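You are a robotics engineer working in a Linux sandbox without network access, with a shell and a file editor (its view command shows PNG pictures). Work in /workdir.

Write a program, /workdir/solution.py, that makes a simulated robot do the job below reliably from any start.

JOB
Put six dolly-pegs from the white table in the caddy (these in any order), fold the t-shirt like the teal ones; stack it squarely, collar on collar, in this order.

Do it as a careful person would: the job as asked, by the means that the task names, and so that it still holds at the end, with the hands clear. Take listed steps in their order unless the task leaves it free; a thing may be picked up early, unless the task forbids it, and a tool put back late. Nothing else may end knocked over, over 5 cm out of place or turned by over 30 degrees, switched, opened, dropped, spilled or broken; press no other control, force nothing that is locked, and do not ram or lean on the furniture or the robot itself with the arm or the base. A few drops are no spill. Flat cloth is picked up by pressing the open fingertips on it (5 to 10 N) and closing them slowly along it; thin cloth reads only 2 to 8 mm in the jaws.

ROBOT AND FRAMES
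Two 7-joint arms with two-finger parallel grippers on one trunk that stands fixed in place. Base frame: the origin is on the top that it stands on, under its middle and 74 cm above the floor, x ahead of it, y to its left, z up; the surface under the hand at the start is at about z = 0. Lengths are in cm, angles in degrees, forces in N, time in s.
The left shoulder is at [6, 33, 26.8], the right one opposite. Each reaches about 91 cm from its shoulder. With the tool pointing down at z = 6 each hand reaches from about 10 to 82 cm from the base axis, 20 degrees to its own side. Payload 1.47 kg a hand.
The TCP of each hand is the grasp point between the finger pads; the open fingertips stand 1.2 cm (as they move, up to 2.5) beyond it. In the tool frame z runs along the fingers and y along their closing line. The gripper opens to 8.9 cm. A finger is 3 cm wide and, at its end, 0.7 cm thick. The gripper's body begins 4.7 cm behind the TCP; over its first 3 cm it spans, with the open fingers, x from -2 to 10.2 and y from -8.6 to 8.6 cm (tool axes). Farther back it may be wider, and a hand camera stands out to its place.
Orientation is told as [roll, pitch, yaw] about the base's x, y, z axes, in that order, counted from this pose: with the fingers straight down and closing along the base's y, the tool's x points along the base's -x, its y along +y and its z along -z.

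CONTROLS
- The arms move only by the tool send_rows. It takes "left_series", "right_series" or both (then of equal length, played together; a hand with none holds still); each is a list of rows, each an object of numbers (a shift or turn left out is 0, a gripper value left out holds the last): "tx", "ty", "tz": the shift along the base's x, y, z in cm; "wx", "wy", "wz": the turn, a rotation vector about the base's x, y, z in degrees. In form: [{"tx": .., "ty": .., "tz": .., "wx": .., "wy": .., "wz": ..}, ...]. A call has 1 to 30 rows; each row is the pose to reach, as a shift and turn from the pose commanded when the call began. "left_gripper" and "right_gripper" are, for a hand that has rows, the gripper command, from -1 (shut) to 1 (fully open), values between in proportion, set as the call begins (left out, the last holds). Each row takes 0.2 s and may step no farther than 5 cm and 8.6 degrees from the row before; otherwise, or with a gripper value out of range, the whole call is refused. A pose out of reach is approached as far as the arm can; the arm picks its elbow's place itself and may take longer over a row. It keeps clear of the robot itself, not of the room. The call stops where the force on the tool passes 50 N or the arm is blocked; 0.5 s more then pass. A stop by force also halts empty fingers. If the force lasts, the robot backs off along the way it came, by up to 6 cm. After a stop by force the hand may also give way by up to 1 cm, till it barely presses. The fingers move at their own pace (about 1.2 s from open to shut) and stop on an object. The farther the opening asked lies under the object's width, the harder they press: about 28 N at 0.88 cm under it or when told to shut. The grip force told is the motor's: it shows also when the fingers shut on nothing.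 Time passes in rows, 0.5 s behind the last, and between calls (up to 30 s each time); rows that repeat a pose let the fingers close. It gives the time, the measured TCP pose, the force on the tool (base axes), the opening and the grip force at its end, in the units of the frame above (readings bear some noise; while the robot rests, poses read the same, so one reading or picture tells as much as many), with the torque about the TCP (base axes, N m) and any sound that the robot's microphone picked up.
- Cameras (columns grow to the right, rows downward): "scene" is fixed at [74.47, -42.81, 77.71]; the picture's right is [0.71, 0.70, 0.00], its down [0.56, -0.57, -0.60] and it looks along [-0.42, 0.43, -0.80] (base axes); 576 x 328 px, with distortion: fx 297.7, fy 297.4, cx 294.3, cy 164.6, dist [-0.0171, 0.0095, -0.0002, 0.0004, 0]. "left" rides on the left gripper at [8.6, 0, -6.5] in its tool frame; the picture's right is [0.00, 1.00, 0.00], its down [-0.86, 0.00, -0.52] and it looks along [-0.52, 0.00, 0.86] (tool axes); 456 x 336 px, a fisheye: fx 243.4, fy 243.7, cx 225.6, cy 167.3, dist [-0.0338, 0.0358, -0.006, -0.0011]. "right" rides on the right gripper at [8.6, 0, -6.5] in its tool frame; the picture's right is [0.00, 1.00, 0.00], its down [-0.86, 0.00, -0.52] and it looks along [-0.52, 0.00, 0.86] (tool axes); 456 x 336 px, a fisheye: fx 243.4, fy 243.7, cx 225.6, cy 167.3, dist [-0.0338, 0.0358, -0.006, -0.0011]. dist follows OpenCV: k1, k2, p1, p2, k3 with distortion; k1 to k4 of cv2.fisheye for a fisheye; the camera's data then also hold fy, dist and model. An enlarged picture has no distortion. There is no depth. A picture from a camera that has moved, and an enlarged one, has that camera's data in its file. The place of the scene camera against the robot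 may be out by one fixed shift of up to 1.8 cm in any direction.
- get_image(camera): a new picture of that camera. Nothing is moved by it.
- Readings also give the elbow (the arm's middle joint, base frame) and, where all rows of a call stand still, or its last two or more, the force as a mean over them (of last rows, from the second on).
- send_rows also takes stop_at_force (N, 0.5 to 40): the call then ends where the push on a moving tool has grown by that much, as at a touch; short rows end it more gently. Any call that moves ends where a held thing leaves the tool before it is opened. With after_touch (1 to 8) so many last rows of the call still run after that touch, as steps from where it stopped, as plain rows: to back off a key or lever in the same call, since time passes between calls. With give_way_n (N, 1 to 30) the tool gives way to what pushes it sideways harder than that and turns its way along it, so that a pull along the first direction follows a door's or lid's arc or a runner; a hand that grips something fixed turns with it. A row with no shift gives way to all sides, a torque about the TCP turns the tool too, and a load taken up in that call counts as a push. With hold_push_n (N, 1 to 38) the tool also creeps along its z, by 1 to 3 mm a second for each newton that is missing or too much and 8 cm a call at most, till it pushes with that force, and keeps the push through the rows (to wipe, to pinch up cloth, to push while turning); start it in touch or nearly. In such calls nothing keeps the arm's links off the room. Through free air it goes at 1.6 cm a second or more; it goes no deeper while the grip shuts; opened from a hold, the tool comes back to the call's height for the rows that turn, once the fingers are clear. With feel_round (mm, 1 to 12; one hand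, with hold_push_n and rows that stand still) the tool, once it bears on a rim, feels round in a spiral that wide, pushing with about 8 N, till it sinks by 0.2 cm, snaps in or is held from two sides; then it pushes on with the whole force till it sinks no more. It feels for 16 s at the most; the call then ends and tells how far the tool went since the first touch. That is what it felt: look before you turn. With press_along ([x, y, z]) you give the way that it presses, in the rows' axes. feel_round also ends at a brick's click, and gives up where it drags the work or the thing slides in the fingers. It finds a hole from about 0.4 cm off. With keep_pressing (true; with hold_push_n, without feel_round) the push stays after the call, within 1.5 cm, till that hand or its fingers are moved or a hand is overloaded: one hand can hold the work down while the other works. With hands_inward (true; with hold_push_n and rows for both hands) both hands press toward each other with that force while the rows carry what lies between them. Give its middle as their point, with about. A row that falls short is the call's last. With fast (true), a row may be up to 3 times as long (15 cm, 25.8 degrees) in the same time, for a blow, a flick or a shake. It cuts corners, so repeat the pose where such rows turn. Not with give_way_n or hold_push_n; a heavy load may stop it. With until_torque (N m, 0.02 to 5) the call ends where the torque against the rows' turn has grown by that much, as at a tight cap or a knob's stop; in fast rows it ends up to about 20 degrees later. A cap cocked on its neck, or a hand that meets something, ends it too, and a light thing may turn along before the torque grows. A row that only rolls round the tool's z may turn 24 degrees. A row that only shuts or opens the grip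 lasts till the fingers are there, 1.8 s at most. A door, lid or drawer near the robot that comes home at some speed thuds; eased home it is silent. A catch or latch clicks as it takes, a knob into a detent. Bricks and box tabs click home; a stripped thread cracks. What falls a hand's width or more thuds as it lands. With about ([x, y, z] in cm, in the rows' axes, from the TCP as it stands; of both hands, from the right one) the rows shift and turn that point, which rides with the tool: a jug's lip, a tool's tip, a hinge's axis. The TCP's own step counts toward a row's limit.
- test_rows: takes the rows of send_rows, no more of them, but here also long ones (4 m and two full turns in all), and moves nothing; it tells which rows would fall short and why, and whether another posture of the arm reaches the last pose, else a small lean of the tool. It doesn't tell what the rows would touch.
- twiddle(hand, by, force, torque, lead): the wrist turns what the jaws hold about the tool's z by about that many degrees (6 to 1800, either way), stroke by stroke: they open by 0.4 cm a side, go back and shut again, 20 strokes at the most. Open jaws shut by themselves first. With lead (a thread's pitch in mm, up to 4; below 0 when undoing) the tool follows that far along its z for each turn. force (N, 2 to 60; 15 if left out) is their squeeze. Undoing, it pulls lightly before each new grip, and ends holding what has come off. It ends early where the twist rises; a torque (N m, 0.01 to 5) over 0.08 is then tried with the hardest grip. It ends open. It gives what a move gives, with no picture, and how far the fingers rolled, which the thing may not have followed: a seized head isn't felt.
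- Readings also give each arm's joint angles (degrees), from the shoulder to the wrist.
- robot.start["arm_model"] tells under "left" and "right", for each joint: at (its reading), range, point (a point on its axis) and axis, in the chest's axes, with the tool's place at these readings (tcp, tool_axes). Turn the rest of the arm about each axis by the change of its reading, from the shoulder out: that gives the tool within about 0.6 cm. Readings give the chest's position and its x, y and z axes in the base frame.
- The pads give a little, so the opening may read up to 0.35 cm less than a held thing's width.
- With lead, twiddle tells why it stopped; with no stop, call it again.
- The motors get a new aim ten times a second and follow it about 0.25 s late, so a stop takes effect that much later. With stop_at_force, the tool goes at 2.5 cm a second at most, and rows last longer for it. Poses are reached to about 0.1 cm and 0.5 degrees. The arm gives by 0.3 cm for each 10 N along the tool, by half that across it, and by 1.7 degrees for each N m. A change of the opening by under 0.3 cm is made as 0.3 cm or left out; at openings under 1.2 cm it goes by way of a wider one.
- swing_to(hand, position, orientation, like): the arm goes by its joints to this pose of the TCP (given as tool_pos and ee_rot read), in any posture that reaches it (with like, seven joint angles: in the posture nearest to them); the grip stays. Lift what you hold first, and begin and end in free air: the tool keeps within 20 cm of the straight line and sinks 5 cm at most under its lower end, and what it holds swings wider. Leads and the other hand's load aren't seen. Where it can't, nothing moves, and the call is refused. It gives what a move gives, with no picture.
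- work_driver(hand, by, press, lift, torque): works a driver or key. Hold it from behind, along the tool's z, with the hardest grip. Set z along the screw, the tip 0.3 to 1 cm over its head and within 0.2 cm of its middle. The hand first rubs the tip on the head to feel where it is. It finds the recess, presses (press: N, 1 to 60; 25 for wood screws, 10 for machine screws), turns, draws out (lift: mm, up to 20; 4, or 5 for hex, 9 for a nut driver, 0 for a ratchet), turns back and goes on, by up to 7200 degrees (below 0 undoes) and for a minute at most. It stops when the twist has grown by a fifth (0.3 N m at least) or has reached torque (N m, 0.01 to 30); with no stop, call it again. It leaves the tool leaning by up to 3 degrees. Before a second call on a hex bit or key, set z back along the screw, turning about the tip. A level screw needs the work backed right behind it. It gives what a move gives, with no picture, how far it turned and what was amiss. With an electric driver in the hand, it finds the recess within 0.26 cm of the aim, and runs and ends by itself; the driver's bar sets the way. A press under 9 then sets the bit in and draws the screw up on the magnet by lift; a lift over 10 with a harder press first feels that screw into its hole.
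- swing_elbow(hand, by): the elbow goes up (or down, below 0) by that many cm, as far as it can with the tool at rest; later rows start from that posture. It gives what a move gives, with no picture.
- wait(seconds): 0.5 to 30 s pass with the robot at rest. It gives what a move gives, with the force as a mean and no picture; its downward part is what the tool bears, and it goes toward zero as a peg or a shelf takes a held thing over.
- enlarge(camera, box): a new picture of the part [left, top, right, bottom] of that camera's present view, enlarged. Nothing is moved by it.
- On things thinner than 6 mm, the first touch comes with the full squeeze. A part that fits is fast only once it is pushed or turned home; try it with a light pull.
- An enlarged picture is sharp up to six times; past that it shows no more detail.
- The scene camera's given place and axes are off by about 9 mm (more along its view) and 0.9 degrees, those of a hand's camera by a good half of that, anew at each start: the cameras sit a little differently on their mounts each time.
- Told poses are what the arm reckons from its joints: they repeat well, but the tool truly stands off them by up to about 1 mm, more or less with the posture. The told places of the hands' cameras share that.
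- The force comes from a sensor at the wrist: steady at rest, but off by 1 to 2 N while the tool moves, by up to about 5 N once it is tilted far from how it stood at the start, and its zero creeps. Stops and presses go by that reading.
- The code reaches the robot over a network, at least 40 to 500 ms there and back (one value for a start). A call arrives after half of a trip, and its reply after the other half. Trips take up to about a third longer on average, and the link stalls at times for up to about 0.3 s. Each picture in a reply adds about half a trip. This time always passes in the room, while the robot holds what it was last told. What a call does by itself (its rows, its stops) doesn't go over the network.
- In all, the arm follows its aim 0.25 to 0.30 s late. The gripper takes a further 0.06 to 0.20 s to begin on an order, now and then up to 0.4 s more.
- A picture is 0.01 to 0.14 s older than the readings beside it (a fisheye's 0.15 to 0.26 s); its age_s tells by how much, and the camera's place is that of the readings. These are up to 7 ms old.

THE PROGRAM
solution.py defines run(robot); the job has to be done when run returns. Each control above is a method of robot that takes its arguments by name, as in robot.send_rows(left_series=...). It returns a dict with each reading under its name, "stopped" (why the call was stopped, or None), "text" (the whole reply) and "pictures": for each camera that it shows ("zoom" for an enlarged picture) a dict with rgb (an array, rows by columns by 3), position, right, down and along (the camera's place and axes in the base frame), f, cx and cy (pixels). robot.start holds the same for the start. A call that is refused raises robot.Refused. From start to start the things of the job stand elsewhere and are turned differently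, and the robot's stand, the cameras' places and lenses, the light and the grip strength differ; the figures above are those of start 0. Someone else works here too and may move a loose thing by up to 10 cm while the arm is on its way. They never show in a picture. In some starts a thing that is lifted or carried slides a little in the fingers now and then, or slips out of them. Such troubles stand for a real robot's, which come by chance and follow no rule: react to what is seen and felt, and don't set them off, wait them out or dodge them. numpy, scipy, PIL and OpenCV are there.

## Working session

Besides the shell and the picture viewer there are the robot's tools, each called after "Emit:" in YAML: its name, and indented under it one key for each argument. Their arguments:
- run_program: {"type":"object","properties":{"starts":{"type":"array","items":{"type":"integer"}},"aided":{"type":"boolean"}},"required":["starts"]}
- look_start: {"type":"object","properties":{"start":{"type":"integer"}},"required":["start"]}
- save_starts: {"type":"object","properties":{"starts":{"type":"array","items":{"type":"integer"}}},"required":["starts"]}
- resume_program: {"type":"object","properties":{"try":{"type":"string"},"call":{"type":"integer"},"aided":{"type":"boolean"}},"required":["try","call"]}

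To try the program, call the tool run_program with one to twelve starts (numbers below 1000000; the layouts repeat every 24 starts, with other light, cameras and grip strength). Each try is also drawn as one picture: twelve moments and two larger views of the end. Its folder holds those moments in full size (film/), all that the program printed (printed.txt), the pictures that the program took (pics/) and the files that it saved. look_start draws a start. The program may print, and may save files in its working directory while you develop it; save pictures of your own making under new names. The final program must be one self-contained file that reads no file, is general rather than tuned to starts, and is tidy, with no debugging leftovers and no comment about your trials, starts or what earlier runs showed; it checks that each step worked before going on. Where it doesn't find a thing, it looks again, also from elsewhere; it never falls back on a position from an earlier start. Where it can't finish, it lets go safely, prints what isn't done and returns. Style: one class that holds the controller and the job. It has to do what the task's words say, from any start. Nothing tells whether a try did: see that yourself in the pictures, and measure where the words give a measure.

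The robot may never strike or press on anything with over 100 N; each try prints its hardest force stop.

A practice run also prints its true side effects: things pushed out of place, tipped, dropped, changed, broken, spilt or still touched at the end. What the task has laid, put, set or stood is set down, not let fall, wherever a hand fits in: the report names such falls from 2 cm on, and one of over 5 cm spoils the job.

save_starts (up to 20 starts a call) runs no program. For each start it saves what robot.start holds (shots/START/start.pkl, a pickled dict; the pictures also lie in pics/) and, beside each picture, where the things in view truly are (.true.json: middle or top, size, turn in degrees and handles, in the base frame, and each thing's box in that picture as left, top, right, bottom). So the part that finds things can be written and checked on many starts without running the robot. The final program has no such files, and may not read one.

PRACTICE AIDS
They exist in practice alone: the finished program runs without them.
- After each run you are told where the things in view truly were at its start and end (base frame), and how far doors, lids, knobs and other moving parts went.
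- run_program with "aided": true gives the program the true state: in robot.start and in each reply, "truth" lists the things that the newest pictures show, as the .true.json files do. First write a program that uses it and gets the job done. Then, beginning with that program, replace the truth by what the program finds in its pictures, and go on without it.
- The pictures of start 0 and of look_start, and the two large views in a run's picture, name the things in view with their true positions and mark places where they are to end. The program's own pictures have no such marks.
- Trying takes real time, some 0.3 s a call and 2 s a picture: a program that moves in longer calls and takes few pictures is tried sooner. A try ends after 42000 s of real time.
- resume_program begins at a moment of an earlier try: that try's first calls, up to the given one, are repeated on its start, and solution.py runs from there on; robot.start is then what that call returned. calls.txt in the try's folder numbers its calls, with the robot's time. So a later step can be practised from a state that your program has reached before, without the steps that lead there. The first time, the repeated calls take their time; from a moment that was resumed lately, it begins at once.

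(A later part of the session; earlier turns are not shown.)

```bash
cd /workdir && cat src/1_head.py src/2_arm.py
```

```text
"""Puts the dolly-pegs in the caddy, folds the t-shirt and stacks it on the teal pile.

Lengths are in cm and angles in degrees, in the base frame. A pose is
[x, y, z, yaw, pitch, roll] of the point between a hand's fingertips; at a positive
pitch the wrist leans away from the hand's camera. A place is [x, y, heading] on the
table; a garment's heading runs from its collar to its other end.

The shirt is folded with both hands in two moves. Lifted along one side and laid down
in a zigzag, it becomes a strip with both sides tucked under. Lifted across its middle
and laid onto the pile, the strip is halved. The right hand cannot reach the pile, so
the pile is slid nearer for this and slid back afterwards.
"""

from itertools import product
from types import SimpleNamespace

import cv2
import numpy as np
from scipy.optimize import least_squares
from scipy.spatial import ConvexHull, cKDTree
from scipy.spatial.transform import Rotation

LEFT, RIGHT = HANDS = ("left", "right")
OTHER = {LEFT: RIGHT, RIGHT: LEFT}
SIDE = {LEFT: 1, RIGHT: -1}

TOOL_DOWN = np.diag([-1.0, 1.0, -1.0])  # tool axes when the fingers point straight down
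TIP = 2.5  # fingertips beyond the TCP
FULL_OPENING = 8.9
CAMERA = np.array([8.6, 0.0, -9.0])  # from the fingertips, in tool axes
CLEAR_ROWS = 198  # picture rows that the fingers never cover
ELBOW_LIMIT = -8.0  # the elbows stay ahead of this x, off the wall behind the robot

# The hand as balls: x, y, z from the fingertips in tool axes, and radius.
HAND_BALLS = np.array([
    [0, 0, -3, 2.6], [0, 3, -9, 3.2], [0, -3, -9, 3.2], [0, 2.3, -14, 3.5],
    [0, -2.3, -14, 3.5], [-2.7, 0, -13, 2.8], [8.6, 0, -9.5, 2.8], [0, 0, -21, 4.5],
    [0, 0, -28, 4.5]])

PEG_COUNT = 6
PEG_LENGTH, PEG_WIDTH = 7.6, 1.6
CADDY_HEIGHT, CADDY_FLOOR = 5.0, 0.4
PILE_SIZE, PILE_HEIGHT = np.array([22.9, 18.9]), 4.2
PUSH_SCATTER = np.array([1.8, 0, 4])  # how far a pushed pile may stray from its planned place
NEAT = 2.5  # how far the folded shirt's size and edges may be from the pile's

PINCH_FORCE = 8
# A wrist this far from its arm's base is rolled by so much, outward when near and inward when far.
LEAN_RADII, LEANS = (20, 42, 50, 72), (38, 0, 0, -38)

# Folding the sides under.
STRIP_WIDTH = 16.3  # between the two folds, whose rounding adds to it
SHOULDER_IN, HEM_IN = 4.5, 2.0  # the holds, from the shirt's ends
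SIDE_OPENING, SIDE_FOLD = 3.5, 0.29  # the jaws before the pinch, and at least on two layers
SIDE_STRETCH = 0.5

# Halving the strip.
MIDDLE = 1.0  # the fold from the strip's centre, so that the collar half covers the hem
LEFT_IN, RIGHT_IN = 2.0, 3.3  # the holds, from the strip's edges
SLANT = 33  # of the right hand, for its reach and for room between the hands
MIDDLE_OPENING, MIDDLE_FOLD = 5.0, 0.52  # the jaws before the pinch, and at least on four layers
MIDDLE_SLACK = 0.6  # keeps the hanging ends from flaring
# The way of the hands along, across and above the pile's top.
LAY_ALONG, LAY_ACROSS, LAY_HEIGHT = np.array([[-12.5, 0.4, 22.8], [-11.5, 0.4, 19.8], [9.0, 0.0, 1.8]]).T


def unit(angle):
    """The unit vector of a heading, or one for each of many."""
    return np.stack([np.cos(np.radians(angle)), np.sin(np.radians(angle))], -1)


def bearing(vector):
    return np.degrees(np.arctan2(vector[..., 1], vector[..., 0]))


def wrap(angle, period=360):
    return (angle + period / 2) % period - period / 2


def beside(place, along, across=0.0):
    """The point that lies so far along and to the left of a place's heading."""
    heading = place[..., 2]
    return (place[..., :2] + np.expand_dims(along, -1) * unit(heading)
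            + np.expand_dims(across, -1) * unit(heading + 90))


def advanced(place, along):
    """The place that lies so far along a place's heading."""
    return np.concatenate([beside(place, along), place[..., 2:]], -1)


def relative(place, points):
    """Points as distances along and to the left of a place's heading."""
    offset, heading = points - place[..., :2], place[..., 2]
    return np.stack([(offset * unit(heading)).sum(-1), (offset * unit(heading + 90)).sum(-1)], -1)


def spread(place, size):
    """The corners, the middles of the sides and the centre of a rectangle."""
    along, across = np.array(list(product((-0.5, 0, 0.5), repeat=2))).T
    return beside(place[..., None, :], size[0] * along, size[1] * across)


def gap(place, size, points):
    """How far points lie outside a rectangle; negative inside it."""
    beyond = np.abs(relative(place, points)) - np.asarray(size) / 2
    return np.linalg.norm(np.maximum(beyond, 0), axis=-1) + np.minimum(beyond.max(-1), 0)


def apart(place, size, other_place, other_size):
    """The distance between two rectangles; negative where they overlap."""
    return np.minimum(gap(place[..., None, :], size, spread(other_place, other_size)).min(-1),
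                      gap(other_place[..., None, :], other_size, spread(place, size)).min(-1))


def pose(xy, z, yaw, pitch=0.0, roll=0.0):
    """One pose, or an array of them if the arguments are arrays."""
    xy = np.asarray(xy, float)
    return np.stack(np.broadcast_arrays(xy[..., 0], xy[..., 1], z, yaw, pitch, roll), -1)


def turn_of(poses):
    return Rotation.from_euler("ZXY", poses[..., [3, 5, 4]], degrees=True)


def tcp_of(poses):
    return poses[..., :3] + turn_of(poses).apply([0, 0, TIP])


def raised(poses, height):
    return poses + [0, 0, height, 0, 0, 0]


def withdrawn(poses, distance):
    """Poses drawn back along the fingers."""
    back = turn_of(poses.reshape(-1, 6)).apply([0, 0, distance]).reshape(*poses.shape[:-1], 3)
    return poses + np.concatenate([back, np.zeros_like(back)], -1)


class Laundry:
    """The controller and the job. A step that cannot be done raises RuntimeError."""

    def __init__(self, robot):
        self.robot = robot
        self.now = robot.start
        self.arms = {}
        for hand in HANDS:
            arm = {key: np.array(value, float) for key, value in robot.start["arm_model"][hand].items()}
            for key in ("point", "tcp"):
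                arm[key] += robot.start["chest position"]
            self.arms[hand] = SimpleNamespace(**arm)
        self.base = {hand: self.arms[hand].point[0, :2] for hand in HANDS}
        # The arms' columns and the trunk as balls.
        self.posts = np.array(
            [[*self.base[hand], z, 5.0] for hand in HANDS for z in range(2, 31, 4)]
            + [[0, 0, z, 2.5] for z in range(12, 70, 3)]
            + [[0, 0, 2, 4.5], [0, 0, 6, 4.5], [5, 0, 10.5, 3], [-5, 0, 10.5, 3.5]])
        self.mount = {hand: np.zeros(6) for hand in HANDS}
        self.parked, self.holding = set(), set()
        self.seen = {}
        self.table_marks = list(self.base.values())
        self.pegs = []
        self.pegs_in = 0
        self.layers = []
        self.side = -1  # the side of its heading by which the shirt is lifted
        self.pile_home = None

    # ---------------------------------------------------------------- kinematics

    def chain(self, hand, angles):
        """Joint points, joint axes, TCP and tool axes for rows of joint angles."""
        arm = self.arms[hand]
        turn, shift = np.tile(np.eye(3), (len(angles), 1, 1)), np.zeros(3)
        points, axes = [], []
        for point, axis, change in zip(arm.point, arm.axis, (angles - arm.at).T):
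            points.append(turn @ point + shift)
            axes.append(turn @ axis)
            turn = turn @ Rotation.from_rotvec(np.outer(np.radians(change), axis)).as_matrix()
            shift = points[-1] - turn @ point
        return np.stack(points, 1), np.stack(axes, 1), turn @ arm.tcp + shift, turn @ arm.tool_axes.T

    def postures(self, hand, poses):
        """Elbow-up joint angles for rows of poses, and by how much each misses its pose."""
        arm = self.arms[hand]
        goal, goal_axes = tcp_of(poses), turn_of(poses).as_matrix() @ TOOL_DOWN
        azimuth = bearing(withdrawn(poses, 25)[:, :2] - self.base[hand])
        sense = np.sign(arm.axis[0, 2])
        angles = np.tile([0.0, 0, 0, 110, 0, 70, 0], (len(poses), 1))
        angles[:, 0] = sense * azimuth
        angles[:, 6] = sense * wrap(180 + azimuth - poses[:, 3])
        for _ in range(14):
            points, axes, tcp, tool = self.chain(hand, angles)
            twist = Rotation.from_matrix(goal_axes @ tool.transpose(0, 2, 1)).as_rotvec()
            error = np.hstack([goal - tcp, 20 * twist])
            slopes = np.concatenate([np.cross(axes, tcp[:, None] - points), 20 * axes], 2)
            slopes[:, 2] = 0
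            step = np.linalg.solve(slopes @ slopes.transpose(0, 2, 1) + np.eye(7),
                                   slopes @ error[..., None])[..., 0]
            step /= np.maximum(1, np.abs(step).max(1, keepdims=True) / 0.4)
            angles = np.clip(angles + np.degrees(step), *arm.range.T)
        return angles, np.linalg.norm(error, axis=1)

    def body(self, hand, angles):
        """An arm as balls, from the upper arm to the fingers."""
        points, _, tcp, tool = self.chain(hand, angles)
        links = [points[:, 1] * 0.5 + points[:, 2] * 0.5, points[:, 2]]
        links += [points[:, 3] * (1 - part) + points[:, 4] * part for part in np.linspace(0, 1, 6)]
        balls = tcp[:, None] + (HAND_BALLS[:, :3] + [0, 0, TIP]) @ tool.transpose(0, 2, 1)
        radii = np.r_[7, 7, 7, 7, 6, 5, 5, 5, HAND_BALLS[:, 3]]
        return np.concatenate([np.stack(links, 1), balls], 1), radii

    def ease(self, ways):
        """The room in cm that ways leave to the arms' limits, the robot itself and the wall.

        ways holds rows of poses, or an array of such rows, for one hand or for both alike.
        """
        rooms, bodies = [], []
        for hand, poses in ways.items():
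            angles, miss = self.postures(hand, poses.reshape(-1, 6))
            balls, radii = self.body(hand, angles)
            low, high = self.arms[hand].range.T
            wrist = angles[:, 6].reshape(poses.shape[:-1])
            wound = np.abs(np.unwrap(wrist, period=360) - wrist).ravel() > 180
            to_posts = np.linalg.norm(balls[:, 5:, None] - self.posts[:, :3], axis=3)
            rooms += [np.where((miss > 0.2) | wound, -1, np.inf),
                      (np.minimum(angles - low, high - angles).min(1) - 3) / 3,
                      (angles[:, 3] - 38) / 4,
                      balls[:, 1, 0] - ELBOW_LIMIT,
                      (to_posts - radii[5:, None] - self.posts[:, 3]).min((1, 2))]
            bodies.append(balls)
        if len(bodies) == 2:
            between = np.linalg.norm(bodies[0][:, :, None] - bodies[1][:, None], axis=3)
            rooms.append((between - radii - radii[:, None]).min((1, 2)) + 1)
        else:  # the parked arm's shoulder and upper arm, whichever way they stand
            aside = np.linalg.norm(balls[..., :2] - self.base[OTHER[hand]], axis=2) - 8
            rooms.append((np.hypot(aside.clip(0), (27 - balls[..., 2]).clip(0)) - radii - 5).min(1))
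        return np.min(rooms, 0).reshape(poses.shape[:-1]).min(-1)

    # -------------------------------------------------------------------- motion

    def pose_of(self, hand):
        turn = Rotation.from_euler("xyz", self.now[hand + "_ee_rot"], degrees=True)
        yaw, roll, pitch = turn.as_euler("ZXY", degrees=True)
        return np.r_[self.now[hand + "_tool_pos"] - turn.apply([0, 0, TIP]), yaw, pitch, roll]

    def opening(self, hand):
        return self.now[hand + "_gripper_width"]

    def send(self, rows, opening=None, **options):
        for hand, series in rows.items():
            options[hand + "_series"] = series
            if opening is not None:
                options[hand + "_gripper"] = float(2 * opening / FULL_OPENING - 1)
            self.parked.discard(hand)
        self.now = self.robot.send_rows(**options)
        return not self.now["stopped"]

    def grip(self, hands, opening, rows=1, **options):
        self.send({hand: [{}] * rows for hand in hands}, opening, **options)

    def move(self, ways, step=4.0, **options):
        """Moves hands in straight lines through their poses; False if the move was stopped."""
        paths = {}
        for hand, way in ways.items():
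            paths[hand] = np.vstack([self.pose_of(hand), way])
            paths[hand][:, 3] = np.unwrap(paths[hand][:, 3], period=360)
        legs = np.diff(list(paths.values()), axis=1)
        counts = np.maximum(np.linalg.norm(legs[..., :3], axis=2) / step,
                            np.linalg.norm(legs[..., 3:], axis=2) / 6)
        marks = np.r_[0, np.cumsum(np.maximum(np.ceil(counts.max(0)), 1))]
        for first in range(0, int(marks[-1]), 30):
            ticks = np.arange(first, min(first + 30, marks[-1]) + 1)
            rows = {}
            for hand, path in paths.items():
                poses = np.column_stack([np.interp(ticks, marks, column) for column in path.T])
                tcp, turn = tcp_of(poses), turn_of(poses)
                shifts = np.hstack([tcp[1:] - tcp[0], (turn[1:] * turn[0].inv()).as_rotvec(degrees=True)])
                rows[hand] = [dict(zip(("tx", "ty", "tz", "wx", "wy", "wz"), map(float, shift)))
                              for shift in shifts]
            if not self.send(rows, **options):
                return False
        return True

    def swing_straight(self, hand, goal):
        """One swing by the joints, unless it would take the elbow too far back; True if it arrived."""
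        angles = self.postures(hand, goal[None])[0][0]
        elbow = self.chain(hand, np.linspace(self.now[hand + "_joint angles"], angles, 12))[0][:, 2, 0]
        if elbow.min() < min(elbow[0], ELBOW_LIMIT) - 2:
            return False
        try:
            self.now = self.robot.swing_to(
                hand=hand, position=tcp_of(goal).tolist(), like=angles.tolist(),
                orientation=turn_of(goal).as_euler("xyz", degrees=True).tolist())
        except self.robot.Refused:
            return False
        self.parked.discard(hand)
        return np.linalg.norm(self.pose_of(hand)[:3] - goal[:3]) < 1.5

    def open_pose(self, hand, azimuth):
        """A pose well above the table with the arm unfolded."""
        return pose(self.base[hand] + 38 * unit(azimuth), 28, 180 + azimuth)

    def swing(self, hand, goal):
        """Takes a hand through free air to a pose, if need be by way of open poses; True if it arrived."""
        here = self.pose_of(hand)
        if here[2] < 9:
            self.move({hand: withdrawn(here, 11 - here[2])})
        for end in (here, goal):
            if self.swing_straight(hand, goal):
                return True
            azimuth = bearing(withdrawn(end, 25)[:2] - self.base[hand])
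            self.swing_straight(hand, self.open_pose(hand, np.clip(azimuth, -58, 58)))
        return self.swing_straight(hand, goal)

    def park(self, hand):
        """Puts a hand up and out to its own side."""
        if hand not in self.parked and self.swing(hand, self.open_pose(hand, 40 * SIDE[hand])):
            self.parked.add(hand)

    def go_alone(self, hand, goal):
        self.park(OTHER[hand])
        return self.swing(hand, goal)
```

```bash
cd /workdir && cat src/3_eye.py src/4_pegs.py
```

```text
    # -------------------------------------------------------------------- vision

    def picture(self, hand):
        picture = self.robot.get_image(camera=hand)["pictures"][hand]
        return self.classify(hand, picture)

    @staticmethod
    def classify(hand, picture):
        """Adds a mask for each kind of thing, at twice the size, by its colour against the table's."""
        rgb = cv2.GaussianBlur(cv2.resize(picture["rgb"].astype(np.float32), None, fx=2, fy=2), (0, 0), 1.4)
        sample = rgb[::6, ::6].reshape(-1, 3)
        grey = sample[sample.min(1) > 0.72 * sample.max(1)]
        white = np.median(grey[grey.sum(1) >= 0.8 * np.percentile(grey.sum(1), 95)], 0)
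        tone = np.log((rgb + 4) / (white + 4))
        red, blue, light = tone[..., 0] - tone[..., 1], tone[..., 2] - tone[..., 1], tone.mean(2)
        shirt = (red > 0.19) & (red - blue > 0.44)
        vivid = cv2.dilate((red - blue > 0.72).astype(np.uint8), np.ones((11, 11))) > 0
        masks = {
            "shirt": shirt,
            "print": (red > 0.25) & (blue > -0.1),
            "pile": (red < -0.28) & (blue < 0.2) & (blue > -0.15),
            "caddy": (red < -0.17) & (blue > 0.22) & (blue - red > 0.42),
            "peg": (red > 0.04) & (blue < -0.05) & (red - blue > 0.15) & (light > -1.1) & ~vivid,
            "table": (np.abs(red) < 0.08) & (np.abs(blue) < 0.12) & (light > -0.55)}
        return dict(picture, hand=hand, **{kind: mask.astype(np.uint8) for kind, mask in masks.items()})

    def on_plane(self, picture, pixels, z, mount=None):
        """Where the rays through mask pixels meet the level z."""
        mount = self.mount[picture["hand"]] if mount is None else mount
        axes = np.array([picture["right"], picture["down"], picture["along"]], float).T
        eye = picture["position"] + axes @ mount[:3]
        axes = axes @ Rotation.from_rotvec(mount[3:], degrees=True).as_matrix()
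        flat = (pixels / 2 - 0.25 - [picture["cx"], picture["cy"]]) / [picture["f"], picture["fy"]]
        radius = np.linalg.norm(flat, axis=1) + 1e-9
        slopes = np.linspace(0, 1.3, 200)
        slope = np.interp(radius, slopes * np.polyval([*picture["dist"][::-1], 1], slopes ** 2), slopes)
        rays = np.column_stack([flat * (np.sin(slope) / radius)[:, None], np.cos(slope)]) @ axes.T
        return eye[:2] + rays[:, :2] * (z - eye[2]) / np.minimum(rays[:, 2:], -0.05)

    def blobs(self, picture, kind, z, least, most):
        """Patches of one kind whose area at the level z lies between least and most."""
        mask = cv2.morphologyEx(picture[kind], cv2.MORPH_CLOSE, np.ones((5, 5)))
        for contour in cv2.findContours(mask, cv2.RETR_EXTERNAL, cv2.CHAIN_APPROX_NONE)[0]:
            if len(contour) < 30:
                continue
            pixels = contour[:, 0]
            outline = self.on_plane(picture, pixels, z)
            moments = cv2.moments(outline.astype(np.float32))
            if least < moments["m00"] < most:
                whole = (pixels.min() > 2 and pixels[:, 0].max() < mask.shape[1] - 3
                         and pixels[:, 1].max() < 2 * CLEAR_ROWS)
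                yield SimpleNamespace(
                    pixels=pixels, outline=outline, area=moments["m00"], whole=whole,
                    centre=np.array([moments["m10"], moments["m01"]]) / moments["m00"])

    def fit_box(self, picture, blob, bottom, top):
        """Gives a blob the place and size (length, width) of the upright box that it shows."""
        layers = [self.on_plane(picture, blob.pixels, z) for z in (top, bottom)]
        _, (first, second), angle = cv2.minAreaRect(layers[0].astype(np.float32))
        frame = np.array([0, 0, wrap(angle + 90 * (second > first), 180)])
        layers = relative(frame, np.array(layers))
        low, high = layers.min(1).max(0), layers.max(1).min(0)
        blob.place = np.r_[beside(frame, *(low + high) / 2), frame[2]]
        blob.size = high - low
        return blob

    def spot_peg(self, picture):
        """Peg-sized wooden things with bare table, or the shirt, around them."""
        for blob in self.blobs(picture, "peg", PEG_WIDTH / 2, 4, 24):
            self.fit_box(picture, blob, 0.4, 1.3)
            patch = cv2.fillConvexPoly(np.zeros_like(picture["peg"]), cv2.convexHull(blob.pixels), 1)
            reach = int(0.3 * np.sqrt(patch.sum())) + 3
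            inner = cv2.dilate(patch, np.ones((3, 3)), iterations=reach)
            ring = cv2.dilate(inner, np.ones((3, 3)), iterations=reach) > inner
            blob.on_cloth = picture["shirt"][ring].mean() > 0.3
            if (abs(blob.size[0] - PEG_LENGTH) < 1.6 and blob.size[1] < 2.8
                    and (picture["table"] | picture["shirt"])[ring].mean() > 0.5):
                yield blob

    def spot_caddy(self, picture):
        """The caddy, and the area that its contents cover."""
        for blob in self.blobs(picture, "caddy", CADDY_HEIGHT, 90, 400):
            inside = cv2.fillPoly(np.zeros_like(picture["caddy"]), [blob.pixels], 1) > 0
            blob.contents = blob.area * (1 - picture["caddy"][inside].mean())
            yield self.fit_box(picture, blob, 0.5, CADDY_HEIGHT)

    def spot_pile(self, picture):
        """The pile; its collar end is the one with a notch."""
        for blob in self.blobs(picture, "pile", PILE_HEIGHT, 250, 700):
            self.fit_box(picture, blob, 1.0, PILE_HEIGHT - 0.5)
            along, across = relative(blob.place, blob.outline).T
            middle = along[np.abs(across) < 2]
            if (along.max() - middle.max()) - (middle.min() - along.min()) > 0.6:
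                blob.place[2] += 180
            yield blob

    def spot_shirt(self, picture):
        """The spread shirt: its heading is its line of symmetry, away from the sleeves."""
        for blob in self.blobs(picture, "shirt", 0.3, 1000, 3000):
            outline = cKDTree(blob.outline)

            def mismatch(heading):
                frame = np.r_[blob.centre, heading]
                along, across = relative(frame, blob.outline[::4]).T
                return outline.query(beside(frame, along, -across))[0].mean()

            heading = min(np.arange(-90, 90, 4), key=mismatch)
            frame = np.r_[blob.centre, min(heading + np.arange(-3, 3, 0.2), key=mismatch)]
            along, across = relative(frame, blob.outline).T
            if along[np.abs(across) > 0.9 * across.max()].mean() > 0:
                frame[2] += 180
                along, across = -along, -across
            blob.place = np.r_[beside(frame, (along.min() + along.max()) / 2), frame[2]]
            blob.size = np.array([np.ptp(along), np.ptp(across)])
            blob.skew = mismatch(frame[2])
            yield blob

    def spot_strip(self, picture):
        """The shirt with its sides folded under, centred on its waist."""
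        for blob in self.blobs(picture, "shirt", 0.8, 450, 1400):
            self.fit_box(picture, blob, 0.6, 1.0)
            along, across = relative(blob.place, blob.outline).T
            edges = [np.median(across[(np.abs(along) < 4) & (across * side > 0)]) for side in (-1, 1)]
            blob.place[:2], blob.waist = beside(blob.place, 0.0, np.mean(edges)), np.ptp(edges)
            yield blob

    def spot_stack(self, picture):
        """The folded shirt on top of the pile."""
        for blob in self.blobs(picture, "shirt", PILE_HEIGHT + 1.5, 200, 900):
            yield self.fit_box(picture, blob, PILE_HEIGHT + 0.5, PILE_HEIGHT + 1.5)

    def spot_print(self, picture):
        return self.blobs(picture, "print", 0.4, 15, 45)

    def viewpoints(self, hand, target, height, turn=180, aside=0.0):
        """Reachable poses that show a point of the table, the most nearly overhead first.

        turn is the hand's yaw from the arm's own direction; aside is how far, in camera
        heights, the camera stands to one side of the point.
        """
        azimuth = bearing(target - self.base[hand])
        yaw = azimuth + turn
        out, lower, tilt = np.array(list(product(np.arange(-28, 29, 4), (1, 0.85, 0.7), (0, -8)))).T
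        eye = target + np.outer(out, unit(azimuth)) + aside * height * unit(yaw + 90)
        ahead = (target - eye) @ unit(yaw)
        pitch = 17 + tilt - np.degrees(np.arctan2(ahead, height * lower))
        poses = pose(eye, height * lower, yaw, pitch)
        poses[:, :3] -= turn_of(poses).apply(TOOL_DOWN @ CAMERA)
        usable = ((self.ease({hand: poses[:, None]}) > 0.5) & (poses[:, 2] > 9) & (np.abs(out) < 0.9 * height)
                  & ((poses[:, :2] - self.base[hand]) @ unit(azimuth) > 10))
        order = np.argsort(np.abs(out) + 40 * (1 - lower) - tilt / 2)
        return poses[order[usable[order]]]

    def look(self, hand, target, height, **options):
        """A picture of a point of the table, or None if the hand cannot get one."""
        if self.opening(hand) < FULL_OPENING - 1 and hand not in self.holding:
            self.grip([hand], FULL_OPENING)
        for viewpoint in self.viewpoints(hand, target, height, **options)[:3]:
            if self.go_alone(hand, viewpoint):
                return self.picture(hand)
        return None

    @staticmethod
    def nearest(blobs, point, within):
        near = [blob for blob in blobs if np.linalg.norm(blob.centre - point) < within]
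        return min(near, key=lambda blob: np.linalg.norm(blob.centre - point), default=None)

    def measure(self, kind, near, height, hand=LEFT, yaw=None):
        """Looks from above at a thing until it is seen whole.

        near is a point, or a place whose heading tells which way round the thing lies.
        """
        target = near[:2]
        for eye, turn, scale in ((hand, 0, 1), (hand, 0, 1.1), (hand, -40, 1.2), (OTHER[hand], 0, 1.1),
                                 (hand, 40, 1.2), (OTHER[hand], -40, 1.2)):
            turn += 180 if yaw is None else yaw - bearing(target - self.base[eye])
            picture = self.look(eye, target, height * scale, turn=turn)
            blob = picture and self.nearest(getattr(self, "spot_" + kind)(picture), target, 22)
            if blob and blob.whole:
                if len(near) == 3:
                    quarters = round((near[2] - blob.place[2]) / 90)
                    blob.place[2] += 90 * quarters
                    blob.size = np.roll(blob.size, quarters)
                self.seen[kind] = blob
                return blob
            if blob:
                target = blob.centre
        raise RuntimeError(f"the {kind} could not be seen")

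    def in_place(self, hand, kind, top):
        """Whether a thing, as a hand sees it now, still lies within the outline last measured."""
        picture, hull = self.picture(hand), ConvexHull(self.seen[kind].outline).equations
        mask = picture["shirt" if kind in ("strip", "stack") else kind]
        contours = cv2.findContours(mask, cv2.RETR_EXTERNAL, cv2.CHAIN_APPROX_NONE)[0]
        if not contours:
            return False
        pixels = max(contours, key=cv2.contourArea)[:, 0]
        outside = np.min([(self.on_plane(picture, pixels, z) @ hull[:, :2].T + hull[:, 2]).max(1)
                          for z in np.linspace(0, top, 6)], 0)
        return np.mean(outside > 1.0) < 0.03

    def calibrate(self, hand):
        """Finds how a hand's camera sits on its mount from several views of the shirt's print."""
        target, sights = self.seen["print"].centre, []
        for turn, height, aside in ((100, 21, 0), (110, 42, 0.4), (180, 42, -0.4),
                                    (180, 21, 0.4), (260, 21, -0.2), (250, 42, 0.2)):
            picture = self.look(hand, target, height, turn=turn, aside=aside)
            blob = picture and self.nearest(self.spot_print(picture), target, 5)
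            if blob and blob.whole:
                sights.append((picture, blob))
        if len(sights) >= 3:
            self.mount[hand] = self.fit_mount(sights)

    def fit_mount(self, sights):
        def residuals(mount):
            centres = []
            for picture, blob in sights:
                outline = self.on_plane(picture, blob.pixels, 0.4, mount)
                after = np.roll(outline, 1, 0)
                weights = outline[:, 0] * after[:, 1] - outline[:, 1] * after[:, 0]
                centres.append(weights @ (outline + after) / (3 * weights.sum()))
            return np.r_[(centres - np.mean(centres, 0)).ravel() / 0.08, mount / 0.35]

        return least_squares(residuals, np.zeros(6), loss="soft_l1", f_scale=2).x

    def sweep(self, hand):
        """Pictures of all the table within a hand's reach, the middle of the table first."""
        for inward, radius in ((40, 54), (0, 54), (55, 24), (-5, 24), (-40, 48), (-65, 26), (105, 26)):
            picture = self.look(hand, self.base[hand] + radius * unit(-SIDE[hand] * inward), 46)
            if picture:
                self.take_stock(picture)
                yield picture

    def take_stock(self, picture):
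        """Notes the things within reach that a picture shows."""
        for kind in ("print", "pile", "caddy", "peg"):
            for blob in getattr(self, "spot_" + kind)(picture):
                if np.linalg.norm(blob.centre - self.base[picture["hand"]]) > 88:
                    continue
                if kind != "peg":
                    self.seen.setdefault(kind, blob)
                elif blob.whole and not self.nearest(self.pegs, blob.centre, 2.5):
                    self.pegs.append(blob)

    def search(self, kind, hand):
        """Sweeps the table until a thing has been seen."""
        for eye in (hand, OTHER[hand]):
            if kind in self.seen or any(kind in self.seen for _ in self.sweep(eye)):
                return self.seen[kind]
        raise RuntimeError(f"no {kind} was found")

    # ---------------------------------------------------------------------- pegs

    @staticmethod
    def approach(poses):
        """The way down to poses: along the fingers, then straight down past the caddy's rim."""
        return np.stack([withdrawn(raised(poses, 5.5), 6), raised(poses, 5.5), poses], -2)

    def room_by_caddy(self, poses):
        """The room between the caddy and a hand at rows of poses."""
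        caddy, axes = self.seen["caddy"], turn_of(poses).as_matrix() @ TOOL_DOWN
        balls = poses[:, None, :3] + HAND_BALLS[:, :3] @ axes.transpose(0, 2, 1)
        outside = np.maximum(gap(caddy.place, caddy.size, balls[..., :2]), 0)
        above = np.maximum(balls[..., 2] - CADDY_HEIGHT, 0)
        return (np.hypot(outside, above) - HAND_BALLS[:, 3]).min(1) + 0.5

    def peg_holds(self, hand, place, floor, in_caddy=False):
        """Poses that hold a peg lying at a place, by pitch and then by roll and way round, with their costs."""
        pitch, roll, flip = np.meshgrid((0, -8, 10, 20, 28), (0, 10, -10, 20, -20), (0, 180), indexing="ij")
        height = 0.25 + 1.5 * np.abs(np.sin(np.radians(pitch))) + 2.0 * np.abs(np.sin(np.radians(roll)))
        poses = pose(place[:2], floor + height, place[2] + flip, pitch, roll).reshape(-1, 6)
        room = self.ease({hand: self.approach(poses)})
        if in_caddy:
            room[np.abs(poses[:, 5]) > 15] = -9
        else:
            room = np.minimum(room, self.room_by_caddy(poses))
        cost = (2 * height ** 2).ravel() + np.maximum(2.5 - room, 0) + 100 * (room < 0)
        return poses.reshape(5, -1, 6), cost.reshape(5, -1)

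    def slot(self, number, heading):
        """The place and the floor of a peg's slot in the caddy: two layers of three."""
        frame = self.seen["caddy"].place + [0, 0, heading]
        spacing = 2.7 if number < 3 and heading == 0 else 3.05
        return (np.r_[beside(frame, 0.0, spacing * (0, 1, -1)[number % 3]), frame[2]],
                CADDY_FLOOR + PEG_WIDTH * (number >= 3))

    def next_slot(self, skip=0):
        """The layers cross each other as squarely as the right arm's reach allows."""
        number = min(self.pegs_in, PEG_COUNT - 1)
        if len(self.layers) <= number // 3:
            headings = self.layers[0] + np.array([90, 60, -60, 35, -35, 0]) if self.layers else (90, 0)
            costs = [max(self.peg_holds(RIGHT, *self.slot(number + n, heading), True)[1].min()
                         for n in range(3))
                     + 0.6 * rank for rank, heading in enumerate(headings)]
            self.layers.append(headings[np.argmin(costs)])
        return self.slot(number - number % 3 + (number + skip) % 3, self.layers[number // 3])

    def spare_place(self):
        """A free place that both hands reach, for passing a peg from one to the other."""
        spots = np.array(list(product(np.arange(28, 56, 3.0), np.arange(-30, 1, 3.0))))
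        room = np.min([gap(thing.place, thing.size, spots)
                       for thing in [self.seen["caddy"], self.seen["shirt"], *self.pegs]], 0)
        room -= np.maximum(np.linalg.norm(spots - self.base[LEFT], axis=1) - 66, 0)
        return np.r_[spots[room.argmax()], 0]

    def plan_peg(self, peg):
        """The hand, its pose at the peg, its pose where the peg goes, and whether that is the caddy."""
        plans = []
        for hand in HANDS:
            picks, pick_costs = self.peg_holds(hand, peg.place, 0.6 * peg.on_cloth)
            for in_caddy, goal in ((True, self.next_slot()), (False, (self.spare_place(), 0))):
                puts, put_costs = self.peg_holds(hand, *goal, in_caddy)
                costs = pick_costs.min(1) + put_costs.min(1) + 0.5 * (hand == LEFT) + 30 * (not in_caddy)
                row = costs.argmin()
                plans.append((costs[row], hand, picks[row, pick_costs[row].argmin()],
                              puts[row, put_costs[row].argmin()], in_caddy))
        cost, *plan = min(plans, key=lambda plan: plan[0])
        if cost > 100:
            raise RuntimeError("a peg is out of reach")
        return plan

    def holds_peg(self, hand):
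        if not 0.9 < self.opening(hand) < 2.4:
            self.holding.discard(hand)
        return hand in self.holding

    def take_peg(self, peg):
        """Picks a peg up, looking again from close above it; its plan, or None if that failed."""
        for _ in range(4):
            hand, pick, put, in_caddy = self.plan_peg(peg)
            self.grip([hand], FULL_OPENING)
            close = (self.go_alone(hand, self.approach(pick)[0])
                     and self.nearest(self.spot_peg(self.picture(hand)), peg.centre, 1.5))
            if close and abs(wrap(close.place[2] - pick[3], 180)) < 12:
                break
            peg = self.measure("peg", peg.centre, 30, hand)
        else:
            return None
        self.table_marks.append(close.centre)
        self.pegs = [other for other in self.pegs if np.linalg.norm(other.centre - close.centre) > 2]
        pick[:2], pick[3] = close.place[:2], pick[3] + wrap(close.place[2] - pick[3], 180)
        way = self.approach(pick)
        if (self.move({hand: [way[1], raised(pick, 2.5)]}, step=2, opening=3.4)
                and self.move({hand: pick}, step=0.4, stop_at_force=5)):
            self.grip([hand], 0)
            self.holding.add(hand)
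            if not self.holds_peg(hand):
                self.grip([hand], 3.4)
        self.move({hand: way[1::-1]}, step=2.5)
        return (hand, put, in_caddy) if self.holds_peg(hand) else None

    def set_peg_down(self, hand, put, in_caddy):
        """Carries the held peg over, lowers it until it touches and lets go; True if it got there."""
        taken = 0
        for _ in range(6):
            way = self.approach(put)
            arrived = self.go_alone(hand, way[0])
            if not self.holds_peg(hand):
                return False
            if arrived and (not in_caddy or self.in_place(hand, "caddy", CADDY_HEIGHT)):
                if self.move({hand: [way[1], raised(put, 2.2)]}, step=1, stop_at_force=6):
                    depth = self.next_slot()[1] - CADDY_FLOOR if in_caddy else 0
                    self.move({hand: raised(put, -depth - 0.1)}, step=0.25, stop_at_force=3.5)
                settled = self.pose_of(hand)[2] < put[2] + (1.0 if taken < 2 else 2.0)
                if self.holds_peg(hand) and settled:
                    self.move({hand: raised(self.pose_of(hand), 0.25)})
                    self.holding.discard(hand)
                    self.grip([hand], 2.3)
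                    self.move({hand: way[1::-1]}, step=2)
                    return True
                self.move({hand: way[1::-1]}, step=2.5)
                taken += 1
            self.measure("caddy", self.seen["caddy"].place, 34, hand)
            goal = self.next_slot(taken) if in_caddy else (self.spare_place(), 0)
            puts, costs = self.peg_holds(hand, *goal, in_caddy)
            row = np.abs(puts[:, 0, 4] - put[4]).argmin()
            put = puts[row, costs[row].argmin()]
        raise RuntimeError("a peg could not be set down")

    def put_pegs_away(self):
        """Stows pegs until a sweep of the table shows none."""
        self.measure("caddy", self.search("caddy", RIGHT).centre, 34, RIGHT)
        for _ in range(4 * PEG_COUNT):
            for hand in (RIGHT,) if self.pegs_in == PEG_COUNT else (RIGHT, LEFT):
                if self.pegs or any(self.pegs for _ in self.sweep(hand)):
                    break
            else:
                break
            try:
                held = self.take_peg(self.pegs.pop(0))
            except RuntimeError:
                continue
            if held:
                before = self.seen["caddy"]
                arrived = self.set_peg_down(*held)
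                after = self.measure("caddy", before.place, 34, held[0])
                self.pegs_in += bool(arrived and held[2] or after.contents > before.contents + 5)
        if self.pegs or self.pegs_in < PEG_COUNT:
            raise RuntimeError(f"only {self.pegs_in} of {PEG_COUNT} are known to be in the caddy")
```

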